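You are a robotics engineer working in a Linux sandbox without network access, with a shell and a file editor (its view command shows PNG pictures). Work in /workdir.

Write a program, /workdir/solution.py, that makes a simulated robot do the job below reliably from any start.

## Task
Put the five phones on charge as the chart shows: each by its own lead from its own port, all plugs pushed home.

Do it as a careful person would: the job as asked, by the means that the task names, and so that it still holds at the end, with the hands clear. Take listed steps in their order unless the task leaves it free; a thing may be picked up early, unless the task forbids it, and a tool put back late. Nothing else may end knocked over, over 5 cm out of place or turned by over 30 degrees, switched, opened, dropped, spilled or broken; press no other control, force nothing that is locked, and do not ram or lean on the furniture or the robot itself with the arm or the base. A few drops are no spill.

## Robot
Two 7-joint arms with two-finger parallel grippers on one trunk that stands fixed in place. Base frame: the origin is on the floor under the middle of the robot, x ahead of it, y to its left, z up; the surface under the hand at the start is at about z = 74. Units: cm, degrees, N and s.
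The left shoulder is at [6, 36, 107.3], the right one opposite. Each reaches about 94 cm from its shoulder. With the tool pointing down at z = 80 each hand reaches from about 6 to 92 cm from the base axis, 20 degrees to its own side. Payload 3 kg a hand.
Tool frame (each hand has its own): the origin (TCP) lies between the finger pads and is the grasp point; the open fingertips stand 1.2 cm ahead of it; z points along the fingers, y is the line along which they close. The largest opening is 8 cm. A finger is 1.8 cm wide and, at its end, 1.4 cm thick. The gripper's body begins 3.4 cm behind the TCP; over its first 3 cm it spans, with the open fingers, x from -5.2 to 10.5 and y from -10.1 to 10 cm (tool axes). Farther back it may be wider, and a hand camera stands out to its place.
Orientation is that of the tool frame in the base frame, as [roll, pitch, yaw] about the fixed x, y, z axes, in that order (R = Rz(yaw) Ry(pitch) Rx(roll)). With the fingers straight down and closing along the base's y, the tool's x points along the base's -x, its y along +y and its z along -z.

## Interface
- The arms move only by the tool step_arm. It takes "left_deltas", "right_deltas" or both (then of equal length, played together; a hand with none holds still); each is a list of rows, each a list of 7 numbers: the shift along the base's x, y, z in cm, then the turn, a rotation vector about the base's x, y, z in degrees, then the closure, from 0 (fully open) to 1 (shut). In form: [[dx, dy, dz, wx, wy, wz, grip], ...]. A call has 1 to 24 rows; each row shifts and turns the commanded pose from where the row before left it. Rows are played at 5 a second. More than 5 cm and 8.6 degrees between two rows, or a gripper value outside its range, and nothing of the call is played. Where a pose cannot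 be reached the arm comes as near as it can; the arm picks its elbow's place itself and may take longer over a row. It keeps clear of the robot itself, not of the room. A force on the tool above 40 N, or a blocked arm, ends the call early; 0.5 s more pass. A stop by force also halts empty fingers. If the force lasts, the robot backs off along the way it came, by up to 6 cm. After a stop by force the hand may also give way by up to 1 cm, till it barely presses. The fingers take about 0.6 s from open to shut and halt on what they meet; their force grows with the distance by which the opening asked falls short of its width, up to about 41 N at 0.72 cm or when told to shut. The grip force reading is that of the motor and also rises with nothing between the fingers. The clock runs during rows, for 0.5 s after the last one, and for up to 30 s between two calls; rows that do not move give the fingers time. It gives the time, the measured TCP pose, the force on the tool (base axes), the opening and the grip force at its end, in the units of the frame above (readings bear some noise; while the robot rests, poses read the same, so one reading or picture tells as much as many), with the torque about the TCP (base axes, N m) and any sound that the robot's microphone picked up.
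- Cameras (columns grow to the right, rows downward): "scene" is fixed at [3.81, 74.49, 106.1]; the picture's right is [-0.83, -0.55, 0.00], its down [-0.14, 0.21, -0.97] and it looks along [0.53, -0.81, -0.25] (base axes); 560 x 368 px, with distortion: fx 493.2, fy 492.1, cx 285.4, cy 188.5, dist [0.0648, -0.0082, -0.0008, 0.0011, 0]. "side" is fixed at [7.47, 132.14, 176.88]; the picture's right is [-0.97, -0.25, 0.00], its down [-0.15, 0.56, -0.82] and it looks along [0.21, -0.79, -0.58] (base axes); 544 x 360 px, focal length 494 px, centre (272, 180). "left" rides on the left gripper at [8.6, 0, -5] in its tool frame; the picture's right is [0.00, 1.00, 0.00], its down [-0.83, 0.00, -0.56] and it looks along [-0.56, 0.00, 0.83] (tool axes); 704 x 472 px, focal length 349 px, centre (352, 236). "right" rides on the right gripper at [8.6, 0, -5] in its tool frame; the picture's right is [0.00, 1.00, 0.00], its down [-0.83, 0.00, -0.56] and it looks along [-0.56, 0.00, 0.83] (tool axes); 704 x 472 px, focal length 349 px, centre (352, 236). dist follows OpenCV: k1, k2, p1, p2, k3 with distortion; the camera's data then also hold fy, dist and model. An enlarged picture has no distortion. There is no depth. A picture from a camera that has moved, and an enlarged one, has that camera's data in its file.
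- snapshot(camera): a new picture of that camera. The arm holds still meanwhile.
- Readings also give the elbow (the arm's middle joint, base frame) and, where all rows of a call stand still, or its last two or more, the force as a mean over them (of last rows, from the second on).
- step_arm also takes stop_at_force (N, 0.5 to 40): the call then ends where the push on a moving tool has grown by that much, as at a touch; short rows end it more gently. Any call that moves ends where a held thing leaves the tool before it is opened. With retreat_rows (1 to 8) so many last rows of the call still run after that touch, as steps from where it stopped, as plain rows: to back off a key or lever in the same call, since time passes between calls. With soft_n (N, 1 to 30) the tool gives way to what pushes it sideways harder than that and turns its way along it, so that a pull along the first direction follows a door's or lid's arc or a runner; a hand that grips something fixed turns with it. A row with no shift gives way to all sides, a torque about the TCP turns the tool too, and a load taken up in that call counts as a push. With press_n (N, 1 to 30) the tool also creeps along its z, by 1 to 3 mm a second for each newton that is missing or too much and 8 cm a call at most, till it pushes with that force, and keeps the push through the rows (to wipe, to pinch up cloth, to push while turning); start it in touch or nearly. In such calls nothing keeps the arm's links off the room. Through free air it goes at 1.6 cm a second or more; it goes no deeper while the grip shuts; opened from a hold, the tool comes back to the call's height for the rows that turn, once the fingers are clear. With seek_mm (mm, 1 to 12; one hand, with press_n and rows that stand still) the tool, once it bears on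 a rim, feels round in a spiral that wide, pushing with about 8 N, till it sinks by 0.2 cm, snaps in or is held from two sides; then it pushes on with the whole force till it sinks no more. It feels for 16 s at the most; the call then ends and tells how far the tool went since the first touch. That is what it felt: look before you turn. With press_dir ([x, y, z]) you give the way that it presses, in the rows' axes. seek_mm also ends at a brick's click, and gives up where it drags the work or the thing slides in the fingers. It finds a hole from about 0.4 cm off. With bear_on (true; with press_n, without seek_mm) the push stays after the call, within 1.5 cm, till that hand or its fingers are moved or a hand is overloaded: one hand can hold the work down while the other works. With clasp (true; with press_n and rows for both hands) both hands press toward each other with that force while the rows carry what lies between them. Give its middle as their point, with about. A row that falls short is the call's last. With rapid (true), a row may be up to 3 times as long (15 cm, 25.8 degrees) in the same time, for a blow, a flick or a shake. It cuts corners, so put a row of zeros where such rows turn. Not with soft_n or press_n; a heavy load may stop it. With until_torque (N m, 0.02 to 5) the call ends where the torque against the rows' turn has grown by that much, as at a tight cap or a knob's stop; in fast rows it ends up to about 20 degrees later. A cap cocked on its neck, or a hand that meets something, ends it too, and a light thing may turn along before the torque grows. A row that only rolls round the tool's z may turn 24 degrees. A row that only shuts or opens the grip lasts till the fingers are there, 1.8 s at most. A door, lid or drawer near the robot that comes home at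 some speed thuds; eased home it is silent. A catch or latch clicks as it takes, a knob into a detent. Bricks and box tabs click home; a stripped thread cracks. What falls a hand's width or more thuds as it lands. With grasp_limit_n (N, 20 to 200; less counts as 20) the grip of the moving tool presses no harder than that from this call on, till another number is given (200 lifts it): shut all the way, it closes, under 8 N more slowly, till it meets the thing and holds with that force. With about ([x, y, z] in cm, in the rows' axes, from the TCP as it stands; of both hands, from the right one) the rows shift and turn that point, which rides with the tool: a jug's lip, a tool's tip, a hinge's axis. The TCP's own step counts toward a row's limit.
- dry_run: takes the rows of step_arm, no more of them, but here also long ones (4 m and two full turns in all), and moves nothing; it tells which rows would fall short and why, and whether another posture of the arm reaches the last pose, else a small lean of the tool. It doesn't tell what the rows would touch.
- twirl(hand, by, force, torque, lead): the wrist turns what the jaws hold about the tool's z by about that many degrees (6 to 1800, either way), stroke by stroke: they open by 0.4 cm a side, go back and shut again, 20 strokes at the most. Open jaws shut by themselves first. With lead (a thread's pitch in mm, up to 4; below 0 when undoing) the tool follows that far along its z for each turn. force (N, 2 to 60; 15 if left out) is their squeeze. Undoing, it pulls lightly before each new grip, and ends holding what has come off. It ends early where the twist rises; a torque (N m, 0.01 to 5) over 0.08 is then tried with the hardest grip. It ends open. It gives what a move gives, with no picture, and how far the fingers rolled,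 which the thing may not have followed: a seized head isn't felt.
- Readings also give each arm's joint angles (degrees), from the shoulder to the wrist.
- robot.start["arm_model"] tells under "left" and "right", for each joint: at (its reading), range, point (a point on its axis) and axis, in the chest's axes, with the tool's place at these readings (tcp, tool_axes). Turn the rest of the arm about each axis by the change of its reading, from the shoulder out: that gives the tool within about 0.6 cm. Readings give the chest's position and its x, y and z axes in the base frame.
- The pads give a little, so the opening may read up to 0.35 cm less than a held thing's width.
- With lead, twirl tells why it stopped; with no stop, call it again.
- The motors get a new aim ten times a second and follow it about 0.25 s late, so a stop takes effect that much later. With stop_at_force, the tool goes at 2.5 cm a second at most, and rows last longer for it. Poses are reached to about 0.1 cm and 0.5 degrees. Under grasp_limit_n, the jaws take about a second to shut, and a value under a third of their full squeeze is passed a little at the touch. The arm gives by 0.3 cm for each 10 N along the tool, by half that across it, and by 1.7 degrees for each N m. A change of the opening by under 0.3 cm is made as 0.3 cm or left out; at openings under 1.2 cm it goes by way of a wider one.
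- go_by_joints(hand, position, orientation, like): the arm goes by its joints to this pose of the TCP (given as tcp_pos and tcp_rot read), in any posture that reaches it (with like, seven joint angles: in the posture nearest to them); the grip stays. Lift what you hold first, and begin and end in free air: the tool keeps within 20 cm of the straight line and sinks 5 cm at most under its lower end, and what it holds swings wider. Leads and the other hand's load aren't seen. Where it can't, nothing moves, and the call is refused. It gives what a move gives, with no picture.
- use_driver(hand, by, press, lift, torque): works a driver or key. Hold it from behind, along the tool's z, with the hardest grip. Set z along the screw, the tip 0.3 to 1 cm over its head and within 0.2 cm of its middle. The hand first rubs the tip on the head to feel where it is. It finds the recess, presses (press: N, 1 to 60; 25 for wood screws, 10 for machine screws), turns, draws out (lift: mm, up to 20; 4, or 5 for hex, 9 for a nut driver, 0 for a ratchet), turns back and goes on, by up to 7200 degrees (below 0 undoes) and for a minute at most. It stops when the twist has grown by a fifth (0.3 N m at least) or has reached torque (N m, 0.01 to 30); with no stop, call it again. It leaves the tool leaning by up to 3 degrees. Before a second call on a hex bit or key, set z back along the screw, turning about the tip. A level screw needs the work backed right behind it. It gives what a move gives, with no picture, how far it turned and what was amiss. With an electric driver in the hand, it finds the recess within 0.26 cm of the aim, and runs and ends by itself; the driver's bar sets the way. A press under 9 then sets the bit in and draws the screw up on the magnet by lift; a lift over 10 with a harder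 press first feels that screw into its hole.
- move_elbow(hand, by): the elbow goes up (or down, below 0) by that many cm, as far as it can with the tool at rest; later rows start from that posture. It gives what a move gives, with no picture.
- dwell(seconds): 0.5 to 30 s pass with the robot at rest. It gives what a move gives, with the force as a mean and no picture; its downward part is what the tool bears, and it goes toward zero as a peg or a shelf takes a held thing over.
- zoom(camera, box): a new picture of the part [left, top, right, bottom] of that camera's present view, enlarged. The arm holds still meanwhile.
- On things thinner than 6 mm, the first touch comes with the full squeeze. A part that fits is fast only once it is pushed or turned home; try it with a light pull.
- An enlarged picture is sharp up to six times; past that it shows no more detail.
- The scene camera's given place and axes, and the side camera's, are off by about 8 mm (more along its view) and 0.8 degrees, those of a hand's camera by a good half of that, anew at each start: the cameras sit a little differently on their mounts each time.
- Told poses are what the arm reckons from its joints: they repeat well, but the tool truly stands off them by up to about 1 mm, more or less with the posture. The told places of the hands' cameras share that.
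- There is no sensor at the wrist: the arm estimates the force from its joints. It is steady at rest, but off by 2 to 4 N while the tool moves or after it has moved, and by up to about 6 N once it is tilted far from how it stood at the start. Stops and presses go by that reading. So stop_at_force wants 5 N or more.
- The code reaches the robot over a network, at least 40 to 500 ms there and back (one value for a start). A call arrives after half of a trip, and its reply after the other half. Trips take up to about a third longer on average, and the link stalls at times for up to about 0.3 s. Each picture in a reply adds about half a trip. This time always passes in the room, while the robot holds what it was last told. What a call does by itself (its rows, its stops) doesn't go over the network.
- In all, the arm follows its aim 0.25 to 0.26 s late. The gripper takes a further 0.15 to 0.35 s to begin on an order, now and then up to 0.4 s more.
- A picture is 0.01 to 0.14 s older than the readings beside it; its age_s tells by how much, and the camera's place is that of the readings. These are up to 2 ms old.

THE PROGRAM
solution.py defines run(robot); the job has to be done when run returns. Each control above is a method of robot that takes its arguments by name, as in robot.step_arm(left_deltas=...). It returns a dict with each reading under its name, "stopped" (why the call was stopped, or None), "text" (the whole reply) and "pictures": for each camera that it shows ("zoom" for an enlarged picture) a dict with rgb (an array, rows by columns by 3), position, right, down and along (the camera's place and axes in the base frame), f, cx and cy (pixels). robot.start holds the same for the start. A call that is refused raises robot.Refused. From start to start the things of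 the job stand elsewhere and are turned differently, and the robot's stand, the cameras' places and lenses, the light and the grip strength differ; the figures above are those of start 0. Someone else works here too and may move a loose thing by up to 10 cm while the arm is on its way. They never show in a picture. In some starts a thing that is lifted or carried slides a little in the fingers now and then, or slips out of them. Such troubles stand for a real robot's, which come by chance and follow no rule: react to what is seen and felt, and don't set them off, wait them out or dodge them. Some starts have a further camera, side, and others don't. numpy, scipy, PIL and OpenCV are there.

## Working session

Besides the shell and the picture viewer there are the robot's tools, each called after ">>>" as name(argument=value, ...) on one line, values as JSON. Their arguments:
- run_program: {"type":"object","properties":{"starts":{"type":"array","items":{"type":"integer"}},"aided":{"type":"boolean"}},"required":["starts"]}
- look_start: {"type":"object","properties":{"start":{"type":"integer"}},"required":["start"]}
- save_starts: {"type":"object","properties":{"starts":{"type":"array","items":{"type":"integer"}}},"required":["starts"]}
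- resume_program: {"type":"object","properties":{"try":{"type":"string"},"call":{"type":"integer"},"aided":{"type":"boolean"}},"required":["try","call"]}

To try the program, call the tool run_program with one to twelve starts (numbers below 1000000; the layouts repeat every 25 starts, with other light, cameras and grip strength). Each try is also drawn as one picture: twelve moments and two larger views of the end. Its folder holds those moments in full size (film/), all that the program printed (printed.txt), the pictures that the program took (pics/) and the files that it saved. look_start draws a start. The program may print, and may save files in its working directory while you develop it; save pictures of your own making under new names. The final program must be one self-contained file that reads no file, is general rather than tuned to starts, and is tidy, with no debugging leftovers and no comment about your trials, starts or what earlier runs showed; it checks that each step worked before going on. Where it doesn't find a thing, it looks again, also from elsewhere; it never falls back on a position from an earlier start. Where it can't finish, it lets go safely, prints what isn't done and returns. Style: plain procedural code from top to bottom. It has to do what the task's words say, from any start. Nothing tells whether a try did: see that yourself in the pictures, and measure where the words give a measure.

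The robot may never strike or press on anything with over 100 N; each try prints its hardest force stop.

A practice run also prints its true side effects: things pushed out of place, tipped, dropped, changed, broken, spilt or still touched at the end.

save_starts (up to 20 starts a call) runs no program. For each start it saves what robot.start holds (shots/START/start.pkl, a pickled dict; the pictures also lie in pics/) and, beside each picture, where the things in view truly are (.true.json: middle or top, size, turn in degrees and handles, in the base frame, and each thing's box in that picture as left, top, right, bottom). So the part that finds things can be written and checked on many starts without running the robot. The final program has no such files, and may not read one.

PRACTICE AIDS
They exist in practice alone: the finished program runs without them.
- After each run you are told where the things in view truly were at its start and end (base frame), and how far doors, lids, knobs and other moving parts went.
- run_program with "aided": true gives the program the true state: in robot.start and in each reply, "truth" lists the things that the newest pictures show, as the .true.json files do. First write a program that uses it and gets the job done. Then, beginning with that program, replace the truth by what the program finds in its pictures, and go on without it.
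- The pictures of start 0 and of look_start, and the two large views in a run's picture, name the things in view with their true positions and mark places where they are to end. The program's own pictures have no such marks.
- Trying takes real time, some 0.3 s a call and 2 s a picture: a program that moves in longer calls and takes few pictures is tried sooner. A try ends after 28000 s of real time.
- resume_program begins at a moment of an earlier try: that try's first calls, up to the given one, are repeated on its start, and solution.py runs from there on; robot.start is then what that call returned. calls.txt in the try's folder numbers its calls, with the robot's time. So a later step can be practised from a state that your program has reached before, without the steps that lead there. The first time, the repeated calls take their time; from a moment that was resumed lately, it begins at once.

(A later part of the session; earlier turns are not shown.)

```bash
cd /workdir && sed -n 800,1130p solution.py
```

```text
            and -160 < SIDE[hand] * (pose[3] - bearing(offset)) < 140)


def covered(view, leads, points):
    """Which of the given points one of the leads covers."""
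    return np.any([read_map(view, view.shares[lead], points) > 0.55 for lead in leads], axis=0)


def foreign(view, lead, points):
    """Share of the given points that leads other than this one cover; with no lead, that any lead covers."""
    return np.mean(covered(view, set(LEAD_TONES) - {lead}, points))


def touches_plugs(plugs, pose, opening):
    """Whether fingers that come down at pose and shut would meet one of the plugs."""
    for plug in plugs:
        offset = laid_out(plug.place, plug.yaw, np.linspace(-1.8, 2.0, 9), [-plug.width / 2, plug.width / 2]) - pose[:3]
        along, across = np.abs(offset @ heading(pose[3])), np.abs(offset @ heading(pose[3] + 90))
        if ((along < 1.05) & (across < opening / 2 + 1.55)).any():
            return True
    return False


def plug_hold(job, view, plug, hand):
    """Hand pose and opening with which to take a plug by its sides, or None if something is in the way."""
    if foreign(view, plug.lead, laid_out(plug.place, plug.yaw, np.linspace(-1.1, 1.1, 23), [-0.15, 0, 0.15])) > 0.08:
        return None
    others = [other for other in view.plugs if np.linalg.norm(other.place - plug.place) > 0.8]
    for yaw in (plug.yaw, wrap(plug.yaw + 180)):
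        for spare, roll in ((1.0, 0), (0.6, 0), (0.6, 5), (0.6, -5)):
            pose, opening = pose_at(plug.place - GRIP_BACK * heading(plug.yaw), yaw, 0, roll), plug.width + spare
            pose[2] = TABLE + TIP + 0.1 + (opening / 2 + FINGER[0][1]) * np.sin(np.radians(abs(roll)))
            if (within_reach(job, hand, pose) and clearance(job, pose, opening) > 0.2
                    and not touches_plugs(others, pose, opening)):
                return SimpleNamespace(pose=pose, opening=opening, forward=yaw == plug.yaw)
    return None


def cable_spots(view, lead):
    """Points along the bare, fairly straight stretches of a lead, each with the cable's heading there."""
    own = view.points[view.shares[lead] > 0.5]
    spots, free = [], np.ones(len(own), bool)
    for plug in view.plugs:
        free &= np.linalg.norm(own - plug.place, axis=1) > 3.0
    while free.any():
        distance = np.linalg.norm(own - own[free.argmax()], axis=1)
        free &= distance > 0.7
        near = own[distance < 1.3]
        if len(near) * view.step ** 2 > 0.4:
            spread, axes = np.linalg.eigh(np.cov(near[:, :2].T))
            if spread[0] < 0.2 ** 2 and spread[1] > 0.55 ** 2:
                spots.append((near.mean(0), bearing(axes[:, 1])))
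    return spots


def by_own_socket(job, lead, place):
    """Whether place lies where a lead comes down from one of its sockets, so that a pull there would reach it."""
    offsets = [place - job.sockets[end] for end in job.seated if end[0] == lead]
    return any(x > -12 and abs(y) < 5 for x, y, _ in offsets)


def off_charger(job, points):
    """How far points lie to the left of the charger's middle."""
    return np.asarray(points)[..., 1] - job.ports[:, 1].mean()


def hook_way(job, place, near):
    """Points through which a cable is hooked from place: out toward the robot, along itself to its plug at near, and
    so far out there that the gripper's body will clear the charger."""
    along = np.sign(near[1] - place[1]) * max(abs(near[1] - place[1]) - 4.5, 0)
    last = min(place[0] - 5, job.front - (14 if abs(off_charger(job, near)) < 14.5 else 9))
    return place + np.array([[0, 0, 0], [-4.5, 0, 0], [-4.5, 0.8 * along, 0], [last - place[0], along, 0]])


def bare_table(view, place, yaw, sign):
    """How far to one side of a cable a fingertip finds the first bare table, or None."""
    across = np.arange(0.0, 4.5, 0.1)
    taken = covered(view, LEAD_TONES, laid_out(place, yaw, np.linspace(-1.05, 1.05, 11), sign * across)).sum(0)
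    return next((across[k] for k in range(7, 28) if taken[k - 2:k + 16].sum() < 3), None)


def cable_options(job, view, lead, place, yaw, near):
    """The ways to get at a cable at one place, as (cost, way, pose, opening): pinched, or hooked from behind."""
    options, taut = [], [name for name, kind in job.seated if name != lead and kind == "oval"]
    left, right = (bare_table(view, place, yaw, sign) for sign in (1, -1))
    if left and right:
        between = laid_out(place, yaw, np.linspace(-1.05, 1.05, 11), np.arange(-right, left, 0.1))
        cost = 2 * (left + right - PINCH_OPENING) + 14 * (foreign(view, lead, between) > 0.02)
        cost += 25 * covered(view, taut, between).any()
        middle = raised(pose_at(place + (left - right) / 2 * heading(yaw + 90)), TABLE + TIP)
        options = [(cost + abs(turn) / 60, "pinch", pose_at(middle[:3], turn), left + right)
                   for turn in (yaw, wrap(yaw + 180))]
    if place[0] > job.front - 10.5 and abs(heading(yaw)[1]) > 0.7:
        way = hook_way(job, place, near)
        swept = np.linspace(way[:-1], way[1:], 60)
        caught = covered(view, {name for name, _ in job.seated} - {lead}, swept).any()
        for beyond in (1.3, 0.9, 0.65, 0.5, 0.35):
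            heel = np.array([place[0] + beyond, place[1], TABLE])
            crowd = 100 * foreign(view, None, laid_out(heel, 0, np.linspace(-0.3, 0.9, 9), np.linspace(-1.5, 1.5, 21)))
            for pitch in HOOK_PITCHES:
                pose = pose_at(heel - hand_turn(0, pitch).apply([0.9, 0, TIP]), 0, pitch)
                options.append((crowd + 15 * caught - 2 * beyond + pitch - 17, "hook", pose, 0.0))
    return options


def cable_hold(job, view, lead, near, hands=HANDS):
    """The best way for one of the hands to get at a lead's cable close to the point near; or None. Where there is no
    room to spare, one at which the fingers may brush a phone will do, as they come down by feel."""
    options, tethered = [], any(end[0] == lead for end in job.seated)
    for place, yaw in cable_spots(view, lead):
        distance = np.linalg.norm(place - near)
        if not (tethered and (distance > 20 or by_own_socket(job, lead, place))):
            tried = sum(ramp(np.linalg.norm(place - spot), 4.5, 1.0) for spot in job.missed)
            detour = distance + tethered * max(distance - 9, 0) + 4 * tried + job.chance.uniform(0, 1)
            options += [(detour + cost, place, *rest)
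                        for cost, *rest in cable_options(job, view, lead, place, yaw, near)]
    options.sort(key=lambda option: option[0])
    for give in (0.0, 0.15, 0.3):
        for _, place, way, pose, opening in options:
            able = [hand for hand in hands_for(pose) if hand in hands and within_reach(job, hand, pose)]
            if (able and clearance(job, pose - [give, 0, 0, 0, 0, 0], opening) > 0.15
                    and not touches_plugs(view.plugs, pose, opening)):
                return SimpleNamespace(hand=able[0], place=place, way=way, pose=pose, opening=opening)
    return None


def hands_for(*poses):
    """The hands, the one on whose side the poses lie first."""
    return HANDS if sum(pose[1] for pose in poses) > 0 else HANDS[::-1]


def rank(job, end):
    """Order of work, which keeps seated leads off loose plugs and from being wound round one another."""
    phone = off_charger(job, job.sockets[end[0], "oval"])
    if end[1] == "oval":
        return (2 if phone > 0 else 3) + abs(phone) / 200
    return (1 if phone > 0 else 0) - np.sign(phone) * off_charger(job, job.sockets[end]) / 100


def too_close(job, plug):
    """Whether a plug lies so close to the phones or the charger that a hand will hardly get at it."""
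    pose = raised(pose_at(plug.place - GRIP_BACK * heading(plug.yaw), plug.yaw), TABLE + TIP + 0.1)
    return clearance(job, pose, plug.width + 0.6) < 0.4


def cover_risk(job, end, points):
    """How likely a plug at points is to be in the way of the cable that will run from this end's phone."""
    socket = off_charger(job, job.sockets[end])
    aside = off_charger(job, points) * np.sign(socket)
    wake = (points[..., 0] > job.front - 13) & (aside > abs(socket) - 8) & (aside < abs(socket) + 4.5)
    return np.where(wake, 1.0, 0.3 * ((aside > -5) & (aside < abs(socket) + 1)))


def place_cost(job, end, near, points):
    """What speaks against places for a plug that lies at near, apart from the leads that are there now."""
    ahead, aside = points[..., 0] - job.front, off_charger(job, points)
    cost = 9.0 * ((ahead > -9) | ((ahead > -12) & (np.abs(aside) < 22)) | (points[..., 0] < job.edge + 5))
    if end[1] == "flat" and (end[0], "oval") in job.seated:
        return cost + 0.2 * np.linalg.norm(points - near, axis=-1)
    side = np.sign(off_charger(job, near if end[1] == "flat" else job.sockets[end]))
    cost += 0.5 * np.clip(13 - side * aside, 0, 12)
    earlier = [other for other in job.sockets if other != end and other[1] == end[1] == "oval"
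               and (other in job.seated or rank(job, other) < rank(job, end))]
    if earlier:
        cost += 3 * np.max([cover_risk(job, other, points) for other in earlier], axis=0)
    if (end[0], "flat") in job.seated:
        hub = np.array([job.front - 15, job.ports[:, 1].mean(), TABLE])
        length = max(np.linalg.norm(place - hub) for place in (near, job.sockets[end])) + 2
        return cost + 9 * (np.linalg.norm(points - hub, axis=-1) > length)
    return cost + 0.25 * np.maximum(side * (aside - off_charger(job, near)), 0)


def clear_place(job, view, end, near, hand, lead_by=np.zeros(3)):
    """A free patch of table for a plug, close to near; hand gets there, or lead_by away from there, and it can be
    taken from there to its socket."""
    taken = np.max([share for name, share in view.shares.items() if name != end[0]], axis=0) > 0.55
    points = view.points[::5, ::5]
    room = distance_transform_edt(~taken)[::5, ::5] * view.step
    distance = np.linalg.norm(points[..., :2] - near[:2], axis=2)
    crossed = distance * read_map(view, taken, np.linspace(near[:3], points, 50)[8:]).mean(0)
    cost = 0.1 * distance + 0.5 * crossed - np.interp(room, (0, 3, 6), (0, 3, 3.7)) + place_cost(job, end, near, points)
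    cost += job.chance.uniform(0, 0.4, room.shape)
    for plug in view.plugs:
        cost += 2 * (plug.lead != end[0]) * ramp(np.linalg.norm(points - plug.place, axis=2), 9, 4)
    takers = [one for one in HANDS if within_reach(job, one, pose_at(job.sockets[end]))]
    places = points.reshape(-1, 3)[np.argsort(cost.ravel())]
    return next((place for place in places if within_reach(job, hand, pose_at(place + lead_by))
                 and any(within_reach(job, one, pose_at(place), 3.0) for one in takers)), places[0])


# ---------------------------------------------------------------- handling

def approach(job, hand, pose, opening):
    """Parks the other hand and brings this one from above to pose; True if it got there."""
    park(job, HANDS[hand == "left"])
    job.closure[hand] = 1.0 - opening / FULL_OPENING
    return swing(job, hand, raised(pose, TABLE + 17)) and move(job, hand, pose, pace=3.0)


def close_look(job, hand, pose, opening, height):
    """A fine map of the table about pose, at that height, from a hand that then stands above it; or None."""
    look = raised(pose_at(pose[:3] + 4.0 * heading(pose[3]), pose[3]), TABLE + 8.6)
    look[0] = min(look[0], job.front + 2)
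    if not approach(job, hand, kept_in_reach(hand, look), opening):
        return None
    close = top_view(job, [picture(job, hand)], pose[:2] - 8, pose[:2] + 8, 0.05, height)
    close.plugs = find_plugs(close)
    return close


def lower(job, hand, pose):
    """Brings the fingers down along their length to pose, or to what they touch before; gives the height left."""
    inward = np.r_[hand_turn(*pose[3:]).apply([0, 0, 1]), 0, 0, 0]
    if not move(job, hand, pose - 5.5 * inward):
        return np.inf
    if clearance(job, pose, FULL_OPENING * (1 - job.closure[hand])) > 0.8:
        move(job, hand, pose - 2.0 * inward, pace=2.0)
    move(job, hand, pose - 0.9 * inward, pace=0.5, stop_at_force=9)
    move(job, hand, pose, pace=0.2, stop_at_force=6)
    return hand_pose(job, hand)[2] - pose[2]


def withdraw(job, hand):
    """Takes the hand up along its fingers, clear of everything on the table."""
    for pace in (3.0, 1.0, 1.0):
        pose = hand_pose(job, hand)
        inward = np.r_[hand_turn(*pose[3:]).apply([0, 0, 1]), 0, 0, 0]
        clear = pose - max(TABLE + 8 - pose[2], 0) * inward
        move(job, hand, clear, pose_at([clear[0], clear[1], TABLE + 16], clear[3]), pace=pace)
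        if hand_pose(job, hand)[2] > TABLE + 11:
            return
        shift(job, hand, [-0.5, 0, 0], 0.25, stop_at_force=10)


def let_go(job, hand, back=0.0):
    """Opens the fingers a little and takes the hand away, at first by so many cm toward the robot."""
    set_opening(job, hand, max(job.reading[hand + "_gripper_width"] + 0.6, 1.4))
    if back:
        shift(job, hand, [-back, 0, 0], 0.5)
    withdraw(job, hand)


def held_kind(job, hand, slack):
    """Which kind of plug the fingers hold squarely by its sides, if any."""
    width = job.reading[hand + "_gripper_width"]
    return next((kind for kind, size in PLUGS.items() if abs(width - size["held"]) < slack), None)


def holds_plug(job, hand):
    return job.reading[hand + "_gripper_width"] > 0.55


def grip_plug(job, hand, hold):
    """Shuts the fingers on a plug, higher up if a cable or the table spoils the hold."""
    for _ in range(2):
        if set_opening(job, hand, 0.0) < 1.0 or held_kind(job, hand, 0.035):
            return
        set_opening(job, hand, hold.opening)
        move(job, hand, raised(hold.pose, TABLE + TIP + CABLE + 0.04))
    set_opening(job, hand, 0.0)


def carry(job, hand, goal):
    """Carries what the hand holds over the other leads to above goal; True if it still holds it."""
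    width, start = job.reading[hand + "_gripper_width"], raised(hand_pose(job, hand), CARRY_Z)
    goal = raised(goal, CARRY_Z)
    way = [start] + [np.r_[min(pose[0], job.front - 6), pose[1:4], 0, 0] for pose in (start, goal)] + [goal]
    return move(job, hand, *way, pace=2.5) and abs(job.reading[hand + "_gripper_width"] - width) < 0.2


def lay_down(job, hand, place, yaw):
    """Puts the held plug on the table."""
    goal = pose_at([place[0], place[1], TABLE + TIP + 0.1], yaw)
    if carry(job, hand, goal) and move(job, hand, raised(goal, goal[2] + 2.5), pace=2.0):
        move(job, hand, goal, pace=0.3, stop_at_force=7)
    let_go(job, hand)


def draw_pinched(job, view, end, near, hand, start):
    """Slides a pinched cable a little along itself, then lifts it over to free table."""
    lead_by = (start[:3] - near) * [1, 1, 0]
    length = np.linalg.norm(lead_by)
    away = 4.0 * lead_by / length
    place = clear_place(job, view, end, near + away, hand, lead_by)
    trailing = 0.5 * max(length - 4, 0) * heading(bearing(place - near))
    drawn = raised(start + np.r_[min(away[0], 0), away[1], 0, 0, 0, 0], start[2] + 0.7)
    goal = raised(pose_at(place + lead_by + trailing, start[3]), start[2] + 0.7)
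    for pose in (drawn, goal):
        pose[0] = np.clip(pose[0], job.edge + 3, max(job.front - 6, start[0]))
    way = [drawn, raised(0.7 * drawn + 0.3 * goal, start[2] + 2.5), raised(goal, start[2] + 2.5), goal]
    way = [pose for pose in kept_in_reach(hand, way) if clearance(job, pose, PINCH_OPENING) > 0.15]
    for socket in (job.sockets[other] for other in job.seated if other[0] == end[0]):
        slack = max(np.linalg.norm(start[:3] - socket) + 1, 42 - 1.3 * length)
        way = [pose for pose in way if np.linalg.norm(pose[:3] - socket) < slack]
    move(job, hand, raised(start, drawn[2]), *way, pace=0.5, stop_at_force=9)


def drag_cable(job, view, end, near):
    """Draws a lead, by its cable, toward free table, so that the plug at near can be taken."""
    rough = cable_hold(job, view, end[0], near)
    if rough is None:
        return None
    hand = rough.hand
    close = close_look(job, hand, rough.pose, rough.opening, CABLE / 2)
    if close is None:
        return withdraw(job, hand)
    close.plugs += view.plugs
    hold = cable_hold(job, close, end[0], near, [hand])
    job.missed.append((hold or rough).place)
    if hold is None:
        return withdraw(job, hand)
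    job.closure[hand] = 1.0 - hold.opening / FULL_OPENING
    if lower(job, hand, hold.pose - [0, 0, 0.15, 0, 0, 0]) < (0.8 if hold.way == "hook" else 0.45):
        start = raised(hold.pose, hand_pose(job, hand)[2] + 0.06)
        if hold.way == "hook":
            way = [start + np.r_[point - hold.place, 0, 0, 0] for point in hook_way(job, hold.place, near)]
            move(job, hand, *kept_in_reach(hand, way), pace=0.5, stop_at_force=15)
        elif move(job, hand, start) and set_opening(job, hand, LIGHT_PINCH) < 1.0:
            draw_pinched(job, view, end, near, hand, start)
    if hold.way == "pinch":
        set_opening(job, hand, hold.opening)
    return withdraw(job, hand)


def push_phone_back(job, name, drawn_out):
    """Slides a phone that its lead has drawn out back into its rack, with a finger on each side of its socket."""
    home = pose_at(job.phones[name] + [-0.9, 0, -0.7])
    behind = home - [drawn_out + 1.2, 0, 0, 0, 0, 0]
    hand = max(hands_for(home), key=lambda hand: within_reach(job, hand, home))
    job.pushed_back += 1
    if approach(job, hand, raised(behind, TABLE + 9), 2.6) and move(job, hand, behind, pace=0.5, stop_at_force=8):
```

```bash
cd /workdir && sed -n 1130,1425p solution.py; cat dev.py
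```

```text
    if approach(job, hand, raised(behind, TABLE + 9), 2.6) and move(job, hand, behind, pace=0.5, stop_at_force=8):
        move(job, hand, home + [0.8, 0, 0, 0, 0, 0], pace=0.2, stop_at_force=15)
        shift(job, hand, [-0.8, 0, 0], 0.5)
    withdraw(job, hand)


def roll_flat(job, hand, end, hold):
    """Rolls a plug that stands on edge over under one fingertip, the way it leans, till the fingers drop round its
    sides; then grips it."""
    width, middle = PLUGS[end[1]]["width"], raised(hold.pose * [1, 1, 1, 1, 0, 0], TABLE + TIP)
    side = np.r_[heading(middle[3] + 90), 0, 0, 0]
    if min(clearance(job, middle + sign * 1.6 * side, width) for sign in (-1, 1)) < 0.15:
        return
    set_opening(job, hand, width + 0.6)
    pic = picture(job, hand, held=True)
    side *= np.sign(fit_held_plug(pic, pic, end[1], rolls=(-60, -40, 40, 60))[5]) * (1 if job.tries[end] % 3 else -1)
    over = raised(middle, middle[2] + width + 0.7)
    move(job, hand, over, over - (width / 2 + 0.55) * side)
    set_opening(job, hand, width - 0.05)
    shift(job, hand, -1.4 * UP, 0.15, stop_at_force=5)
    for _ in range(4):
        if hand_pose(job, hand)[2] > middle[2] + 0.3:
            shift(job, hand, 0.7 * side[:3], 0.1, press_n=10)
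    shift(job, hand, 0.12 * UP, 0.5)
    set_opening(job, hand, 0.0)


def square_up(job, hand, kind, roll):
    """Levels a plug that its cable has twisted: holds it lightly and rolls it against the table."""
    pose = hand_pose(job, hand)
    set_opening(job, hand, PLUGS[kind]["width"] + 0.6)
    move(job, hand, raised(pose, TABLE + TIP + 0.36))
    set_opening(job, hand, PLUGS[kind]["width"] - 0.18)
    aside = 0.35 * np.sign(roll) * heading(pose[3] + 90)
    move(job, hand, raised(pose + np.r_[aside, 0, 0, 0], TABLE + TIP - 0.25), pace=0.1, stop_at_force=18)
    shift(job, hand, 0.25 * UP, 0.5)
    set_opening(job, hand, 0.0)


def measure_hold(job, hand, most_roll=12):
    """Pose in the fingers of a plug gripped on the table, and the camera's error in it; None if it lies askew."""
    kind = held_kind(job, hand, 0.08)
    if kind is None:
        return None
    pic = picture(job, hand, held=True)
    held = fit_held_plug(pic, pic, kind)
    if abs(held[5]) > most_roll and clearance(job, pic["pose"], PLUGS[kind]["width"] + 0.6) > 0.3:
        square_up(job, hand, kind, held[5])
        pic = picture(job, hand, held=True)
        held = fit_held_plug(pic, pic, kind)
    pose = pic["pose"]
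    drop = TABLE + PLUGS[kind]["height"] / 2 - pose[2] - held[2]
    if abs(held[4]) < 2.1 and abs(drop) < 0.3:
        job.drops[hand].append(drop)
        error = drop * SIGHT_LINE
    else:
        error = np.median(job.drops[hand] or [0.0]) * SIGHT_LINE
    level = abs(held[4]) < 14 and abs(held[5]) < 22 and abs(held[1]) < 0.17 and abs(drop) < 0.7
    return (held + error, error) if level else None


def pick_up(job, hand, end, hold):
    """Grips a plug so that it can be plugged in; gives what measure_hold makes of the hold."""
    grip_plug(job, hand, hold)
    measured = measure_hold(job, hand)
    if measured is not None and not 0.0 < measured[0][0] < 0.7:
        better = hold.pose + np.r_[(measured[0][0] - 0.3) * heading(hold.pose[3]), 0, 0, 0]
        if clearance(job, better, hold.opening) > 0.15:
            set_opening(job, hand, hold.opening)
            hold.pose = better
            move(job, hand, raised(better, hand_pose(job, hand)[2]), pace=0.5)
            grip_plug(job, hand, hold)
            measured = measure_hold(job, hand)
    if measured is None and holds_plug(job, hand):
        roll_flat(job, hand, end, hold)
        measured = measure_hold(job, hand, 22)
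    return measured


def push(job, hand, depth, force):
    """Pushes the held plug straight ahead until it meets that force; True if it snapped home."""
    shift(job, hand, [depth, 0, 0], 0.1, stop_at_force=force)
    return "snap" in str(job.reading.get("heard"))


def aim(job, hand, end, ready, known, error):
    """Looks at the held plug and its socket; gives the hand's pose with the plug's nose at the hole, or None."""
    pics = [picture(job, hand, held=True) for pose in (ready + [-0.6, 0, 0.5, 0, 0, 0], ready)
            if move(job, hand, pose, pace=1.5)]
    if len(pics) < 2:
        return None
    first, pic = pics
    held = fit_held_plug(first, pic, end[1], (known - error)[:3]) + error
    slid = held - known
    if abs(slid[:3] @ [0.55, 0, 0.83]) < 0.05 and np.linalg.norm(slid[:3]) < 0.25 and abs(slid[4]) < 1.6:
        held[[0, 2, 4]] = known[[0, 2, 4]]
    if not (-0.3 < held[0] < 1.0 and -1.55 < held[2] < 0 and abs(held[4]) < 20 and abs(held[5]) < 27):
        return None
    point, clarity = sight_socket(pic, job.sockets[end] + 0.2 * UP, end[1], 0.35)
    hole = np.array(job.sockets[end])
    if clarity > 2.0:
        hole[1] = point[1]
    middle = hole - (BODY / 2 + PLUGS[end[1]]["nose"]) * heading(0)
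    for share in (0.8, 0.6, 0.4):
        level = (0, -held[4], -share * held[5] * (abs(held[5]) > 7))
        touch = pose_at(middle - turned(*level).apply(held[:3]), *level)
        if clearance(job, touch, PLUGS[end[1]]["held"]) > 0:
            break
    return touch + hand_pose(job, hand) - pic["pose"]


def plug_in(job, hand, end, held, error):
    """Takes the held plug to its socket and pushes it home; True if it snapped in. Each miss shifts the next aim."""
    nose = PLUGS[end[1]]["nose"]
    ready = pose_at(job.sockets[end] - [held[0] + BODY / 2 + nose + 1.3, 0, held[2]])
    if not carry(job, hand, ready - [0.8, 0, 0, 0, 0, 0]):
        return False
    for probe in PROBES if job.tries[end] % 3 else PROBES[1:]:
        touch = aim(job, hand, end, ready, held, error)
        if touch is None or not held_kind(job, hand, 0.1):
            return False
        if not move(job, hand, touch + [-0.45, *probe, 0, 0, 0], pace=1.0):
            return False
        if push(job, hand, 2.3, 20) or (hand_pose(job, hand)[0] - touch[0] > 0.17 and push(job, hand, 1.5, 30)):
            job.snapped.add(end)
            job.seated.add(end)
            return True
        beyond = hand_pose(job, hand)[0] - touch[0]
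        shift(job, hand, [-0.6 - beyond, 0, 0], 0.5)
        if beyond > 0.45:
            return False
    job.tries[end] += 2
    return False


def take_turn(job, view, end, plug, hand, seat):
    """Looks closely at a plug and picks it up; plugs it in if seat, else lays it where it is easy to take."""
    lead, hold = end[0], plug_hold(job, view, plug, hand)
    close = close_look(job, hand, hold.pose, hold.opening, 0.6)
    seen = [one for one in (close.plugs if close else [])
            if one.lead == lead and np.linalg.norm(one.place - plug.place) < 2]
    hold = plug_hold(job, close, seen[0], hand) if seen else None
    if hold is not None:
        job.closure[hand] = 1.0 - hold.opening / FULL_OPENING
    if hold is None or lower(job, hand, hold.pose) > 0.45:
        job.hemmed_in = end if seen or job.tries[end] % 2 == 0 else None
        return withdraw(job, hand)
    if seat and hold.forward and within_reach(job, hand, pose_at(job.sockets[end])):
        measured = pick_up(job, hand, end, hold)
        end = (lead, held_kind(job, hand, 0.08) if measured else end[1])
        if measured and end not in job.seated and plug_in(job, hand, end, *measured):
            return let_go(job, hand, 0.4)
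    else:
        grip_plug(job, hand, hold)
    if not holds_plug(job, hand):
        return let_go(job, hand)
    place = clear_place(job, view, end, hold.pose[:3], hand)
    outward = np.clip(bearing(place - [job.edge, job.middle, 0]), -80, 80)
    return lay_down(job, hand, place, outward if hold.forward else np.sign(hold.pose[3] or 1) * 100)


# ---------------------------------------------------------------- the job

def loose_plugs(job, view):
    """The plug on the table that each end which isn't seated yet most likely is."""
    matched = {}
    for lead in LEAD_TONES:
        kinds = [kind for kind in PLUGS if (lead, kind) not in job.seated]
        plugs = [plug for plug in view.plugs if plug.lead == lead][:len(kinds)]
        if plugs:
            side = np.sign(off_charger(job, job.sockets[lead, "oval"]))
            misfit = [[(plug.width - PLUGS[kind]["width"]) ** 2 * (plug.width > 1.05)
                       + 0.04 * ((kind == "oval") != (side * off_charger(job, plug.place) > 0)) for kind in kinds]
                      for plug in plugs]
            for i, j in zip(*linear_sum_assignment(misfit)):
                matched[lead, kinds[j]] = plugs[i]
    return matched


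def stray_point(job, view, lead, plugs):
    """Where a plug that doesn't show will be: where its lead leaves the open table, or else where that is thickest."""
    share = view.shares[lead].astype(np.float32)
    own = cv2.blur(share, (3, 3)) > 0.55
    for end in ((lead, kind) for kind in PLUGS):
        if end in job.seated or end in plugs:
            own &= np.linalg.norm(view.points - (plugs[end].place if end in plugs else job.sockets[end]), axis=2) > 9
    if not own.any():
        return None
    points, thick = view.points[own], cv2.GaussianBlur(share, (0, 0), 0.5 / view.step)[own]
    out = np.max([points[:, 0] - job.front, job.edge - points[:, 0], np.abs(points[:, 1] - job.middle) - 54], axis=0)
    return points[np.argmax(out if out.max() > -3 and thick.max() < 0.5 else thick)]


def able_hands(job, view, end, plugs):
    """The hands that can take an end's plug as it lies, the best first."""
    if end not in plugs or end == job.hemmed_in:
        return []
    socket = pose_at(job.sockets[end])
    holds = {hand: plug_hold(job, view, plugs[end], hand) for hand in hands_for(plugs[end].place, socket)}
    return sorted((hand for hand in holds if holds[hand]),
                  key=lambda hand: (not holds[hand].forward, not within_reach(job, hand, socket)))


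def tucked_in(job, view, end, plugs):
    """Whether an end's plug lies against or under the phones or the charger."""
    if end in plugs:
        return too_close(job, plugs[end])
    near = stray_point(job, view, end[0], plugs)
    return near is not None and near[0] > job.front - 3


def choose_end(job, view, plugs):
    """The end to work on, and whether it may go in yet. Plugs are first drawn out from the phones and the charger,
    and no cable is laid where another plug still lies."""
    waiting = [end for end in job.sockets if end not in job.seated and job.tries[end] < TRIES]
    waiting.sort(key=lambda end: rank(job, end) + 0.4 * max(job.tries[end] - 6, 0))
    first, fresh = waiting[0], [end for end in waiting if job.tries[end] < 5]
    for end in fresh:
        if tucked_in(job, view, end, plugs) and not able_hands(job, view, end, plugs):
            return end, False
    if first[1] == "flat":
        return first, True
    rivals = [end for end in waiting if int(rank(job, end)) == int(rank(job, first))]
    risks = {end: {other: cover_risk(job, end, plugs[other].place)
                   for other in rivals if other != end and other in plugs} for end in rivals}
    free = [end for end in rivals if 1.0 not in risks[end].values()]
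    if free:
        return min(free, key=lambda end: sum(risks[end].values()) + 0.7 * (not able_hands(job, view, end, plugs))), True
    return next(((end, False) for end in fresh if risks[first].get(end) == 1.0), (first, True))


def next_step(job, view):
    """Works on the end whose turn it is: plugs it in, or brings it to where it can be taken."""
    plugs = loose_plugs(job, view)
    end, seat = choose_end(job, view, plugs)
    if end in plugs and not able_hands(job, view, end, plugs):
        for other, plug in plugs.items():
            if (np.linalg.norm(plug.place - plugs[end].place) < 4.5 and job.tries[other] < 8
                    and able_hands(job, view, other, plugs)):
                end, seat = other, False
                break
    hands = able_hands(job, view, end, plugs)
    job.tries[end] += 1
    job.hemmed_in = None
    if hands:
        take_turn(job, view, end, plugs[end], hands[0], seat)
        return
    near = plugs[end].place if end in plugs else stray_point(job, view, end[0], plugs)
    if near is not None:
        drag_cable(job, view, end, near)


def new_job(robot):
    """What is known about the robot and the bench; a lead's end is named (colour, "flat" or "oval")."""
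    job = SimpleNamespace(robot=robot, reading=robot.start, chance=np.random.default_rng(0), lens={}, table={},
                          closure={}, mount={}, phones={}, resting={}, ports=None, chart=None, sockets={},
                          seated=set(), snapped=set(), tries=Counter(), hemmed_in=None, missed=[], pushed_back=0,
                          drops={hand: [] for hand in HANDS})
    for hand in HANDS:
        pic = robot.start["pictures"][hand]
        job.lens[hand] = dict(f=pic["f"], cx=pic["cx"], cy=pic["cy"])
        job.closure[hand], job.mount[hand], job.table[hand] = 0.0, np.zeros(4), None
    return job


def work(job):
    """Looks at the table and takes one step, again and again, till every plug is in or has been given up."""
    while True:
        view = overview(job)
        if view.drawn_out and job.pushed_back < TRIES:
            push_phone_back(job, *view.drawn_out.popitem())
        elif any(end not in job.seated and job.tries[end] < TRIES for end in job.sockets):
            try:
                next_step(job, view)
            except job.robot.Refused:
                for hand in HANDS:
                    let_go(job, hand)
        else:
            return


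def run(robot):
    job = new_job(robot)
    missing = survey(job)
    if missing:
        print(f"Not done: no phone is on charge, because I could not find {missing}.")
        return
    work(job)
    for lead, kind in job.sockets:
        if (lead, kind) not in job.seated:
            print(f"Not done: the {kind} plug of the {lead} lead is not in its socket.")


# ================= development hooks
import traceback, pickle, time, functools
np.set_printoptions(precision=2,suppress=True,linewidth=200)
DEV=SimpleNamespace(n=0,job=None,calls=0,log=open('log.txt','w'),save=True)
def say(*a):
    print(f"[{DEV.calls} {DEV.job.reading['t']:.0f}]",*a,file=DEV.log,flush=True)
def keep(fname, obj):
    if DEV.save: pickle.dump(obj, open(fname+'.pkl','wb'))
class Spy:
    def __init__(s, robot): s.r=robot; s.truth={}; s.last={}; s.Refused=robot.Refused; s.start=robot.start; s.e=0
    def __getattr__(s, n):
        f=getattr(s.r,n)
        def g(**k):
            try: r=f(**k)
            except s.Refused as e: say('      REFUSED',n,str(e)[:150]); DEV.calls+=1; raise
            DEV.calls+=1
            if n in('snapshot','zoom'):
                s.last={t['name']:t for t in r.get('truth') or []}; s.truth.update(s.last)
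            if r.get('heard') and r['heard']!='snap': say('      HEARD',r['heard'])
            if r.get('stopped') and 'as was asked' not in r['stopped']: say('      STOPPED',r['stopped'][:90],[f.name for f in traceback.extract_stack() if f.name not in('g','play','move')][-2:],r['left_force'],r['right_force'])
            elif r.get('stopped') and any(f.name in('draw_pinched','drag_cable') for f in traceback.extract_stack()[-4:]): say('      touch',r['stopped'][:40])
            if n=='move_elbow': say('      RAISED',k['hand'],DEV.job.reading[k['hand']+'_elbow'],r[k['hand']+'_elbow'])
            if n=='step_arm':
                if 'short' in r['text']: say('      SHORT',[l for l in r['text'].split('\n') if 'short' in l][0][:200])
                for h in HANDS:
                    e=r[h+'_elbow']
                    if e[2]<108 or (e[1]<-50 and abs(e[1]-s.e)>2): say('      ELBOW',h,e,r[h+'_tcp_pos']); s.e=e[1]
            return r
        return g
def state(job): return {k:v for k,v in vars(job).items() if k not in('robot','reading')}
def rel(p):
    p=np.array(p,float); p[:3]-=[DEV.job.front,DEV.job.middle,TABLE]; return p
def hook(name, before=None, after=None):
    f=globals()[name]
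    def g(*a,**k):
        if before: before(*a,**k)
        r=f(*a,**k)
        if after: after(r,*a,**k)
        return r
    globals()[name]=g
def _pic(r,job,hand,held=False):
    keep(f'p{DEV.calls:03d}_{hand}',dict(r,truth=job.robot.last,hand=hand_pose(job,hand)))
hook('picture',after=_pic)
def _over(r,job):
    keep(f's{DEV.calls:03d}',state(job))
    say('overview seated',len(job.seated),' '.join(f"{p.lead[0]}({rel(p.place)[0]:.0f},{rel(p.place)[1]:.0f},{p.yaw:.0f},{p.width:.1f})" for p in r.plugs),'|',' '.join(f"{n[0]}{n.split()[1][0].upper()}{t['foot_top_z'][1]-t['foot_top_z'][0]:.1f}" for n,t in job.robot.truth.items() if 'plug' in n and t['foot_top_z'][1]-t['foot_top_z'][0]>1.12))
hook('overview',after=_over)
def _surv(r,job):
    say('survey',r,job.mount,job.chart); say('  front',getattr(job,'front',0),getattr(job,'middle',0),getattr(job,'edge',0))
    if not r: say('  ',{k:(round(v[0],2),round(v[1],2)) for k,v in job.phones.items()}.__repr__().replace('np.float64',''),job.ports[[0,4],:2].ravel())
hook('survey',after=_surv)
hook('take_turn',before=lambda job,view,end,plug,hand,seat: say('TURN',end,hand,'try',job.tries[end],seat))
hook('drag_cable',before=lambda job,view,end,near: say('DRAG',*end,rel(near)))
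hook('cable_hold',after=lambda r,*a: say('   hold' if len(a)>4 or r is None else '   rough',r and (r.hand,r.way,rel(r.pose)[[0,1,3]],round(float(np.linalg.norm(r.place-a[3])),1))))
hook('lower',after=lambda r,job,hand,pose: say('   lower',rel(pose),'left %.2f'%r))
hook('set_opening',after=lambda r,job,hand,o: o<0.5 and say('   width',r))
hook('lay_down',before=lambda job,hand,place,yaw: say('   LAY',rel(place),round(yaw)))
hook('clear_place',after=lambda r,*a: say('   place',rel(r)))
hook('push_phone_back',before=lambda job,name,d: say('PUSHBACK',name,round(d,1)))
hook('square_up',before=lambda *a: say('   SQUARE'))
hook('roll_flat',after=lambda r,job,hand,*a: say('   FLATTEN True',job.reading[hand+'_gripper_width']))
class Capped(Exception): pass
def _cap(job,view):
    if sum(job.tries.values())>=DEV.cap: raise Capped()
hook('next_step',before=_cap); DEV.cap=32
def _true(pose):
    return [(turned(*pose[3:]).inv().apply(np.array(t['centre'])-pose[:3])+[0.1*('oval' in n),0,0],t['tilt']-90) for n,t in DEV.job.robot.last.items() if 'plug' in n and np.linalg.norm(np.array(t['centre'])-pose[:3])<2]
hook('fit_held_plug',after=lambda r,a,b,kind,*x,**k: say('   fit',r[[0,1,2,4,5]],str(_true(b['pose'])).replace('array','')))
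hook('measure_hold',after=lambda r,job,hand,*a: say('   held',r and (r[0][[0,1,2,4]],round(float(r[1][2]),2)),job.reading[hand+'_gripper_force']))
def _ss(r,pic,place,kind,search):
    if search==0.35: say('   socket',(r[0]-place)[1:],'%.1f'%r[1])
hook('sight_socket',after=_ss)
def _aim(r,job,hand,end,ready,known,scale):
    DEV.touch=r
    if r is None: say('   AIM none')
    else: say('   aim',(r-ready)[[0,1,2,4]]-[1.3,0,0,0])
hook('aim',after=_aim)
hook('push',after=lambda r,job,hand,depth,force: say('   push',force,r,(hand_pose(job,hand)-DEV.touch)[:3],job.reading[hand+'_gripper_width']))
_new_job=new_job
def new_job(robot):
    DEV.job=_new_job(Spy(robot)); return DEV.job
_run=run
def run(robot):
    t0=time.time()
    try: _go(robot)
    except Capped: print('capped')
    job=DEV.job
    print('seated',len(job.seated),'turns',sum(job.tries.values()),'t',job.reading['t'],'real',round(time.time()-t0))
def _go(robot):
    if RESUME is None: _run(robot)
    else:
        job=DEV.job=SimpleNamespace(robot=Spy(robot),reading=robot.start,**pickle.loads(RESUME[1])); DEV.calls=RESUME[0]
        job.missed=getattr(job,'missed',[]); job.pushed_back=0; job.hemmed_in=None; job.resting=getattr(job,'resting',{})
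        job.reading=robot.dwell(seconds=0.5); DEV.calls+=1
        DEV.cap+=sum(job.tries.values())
        work(job)
```

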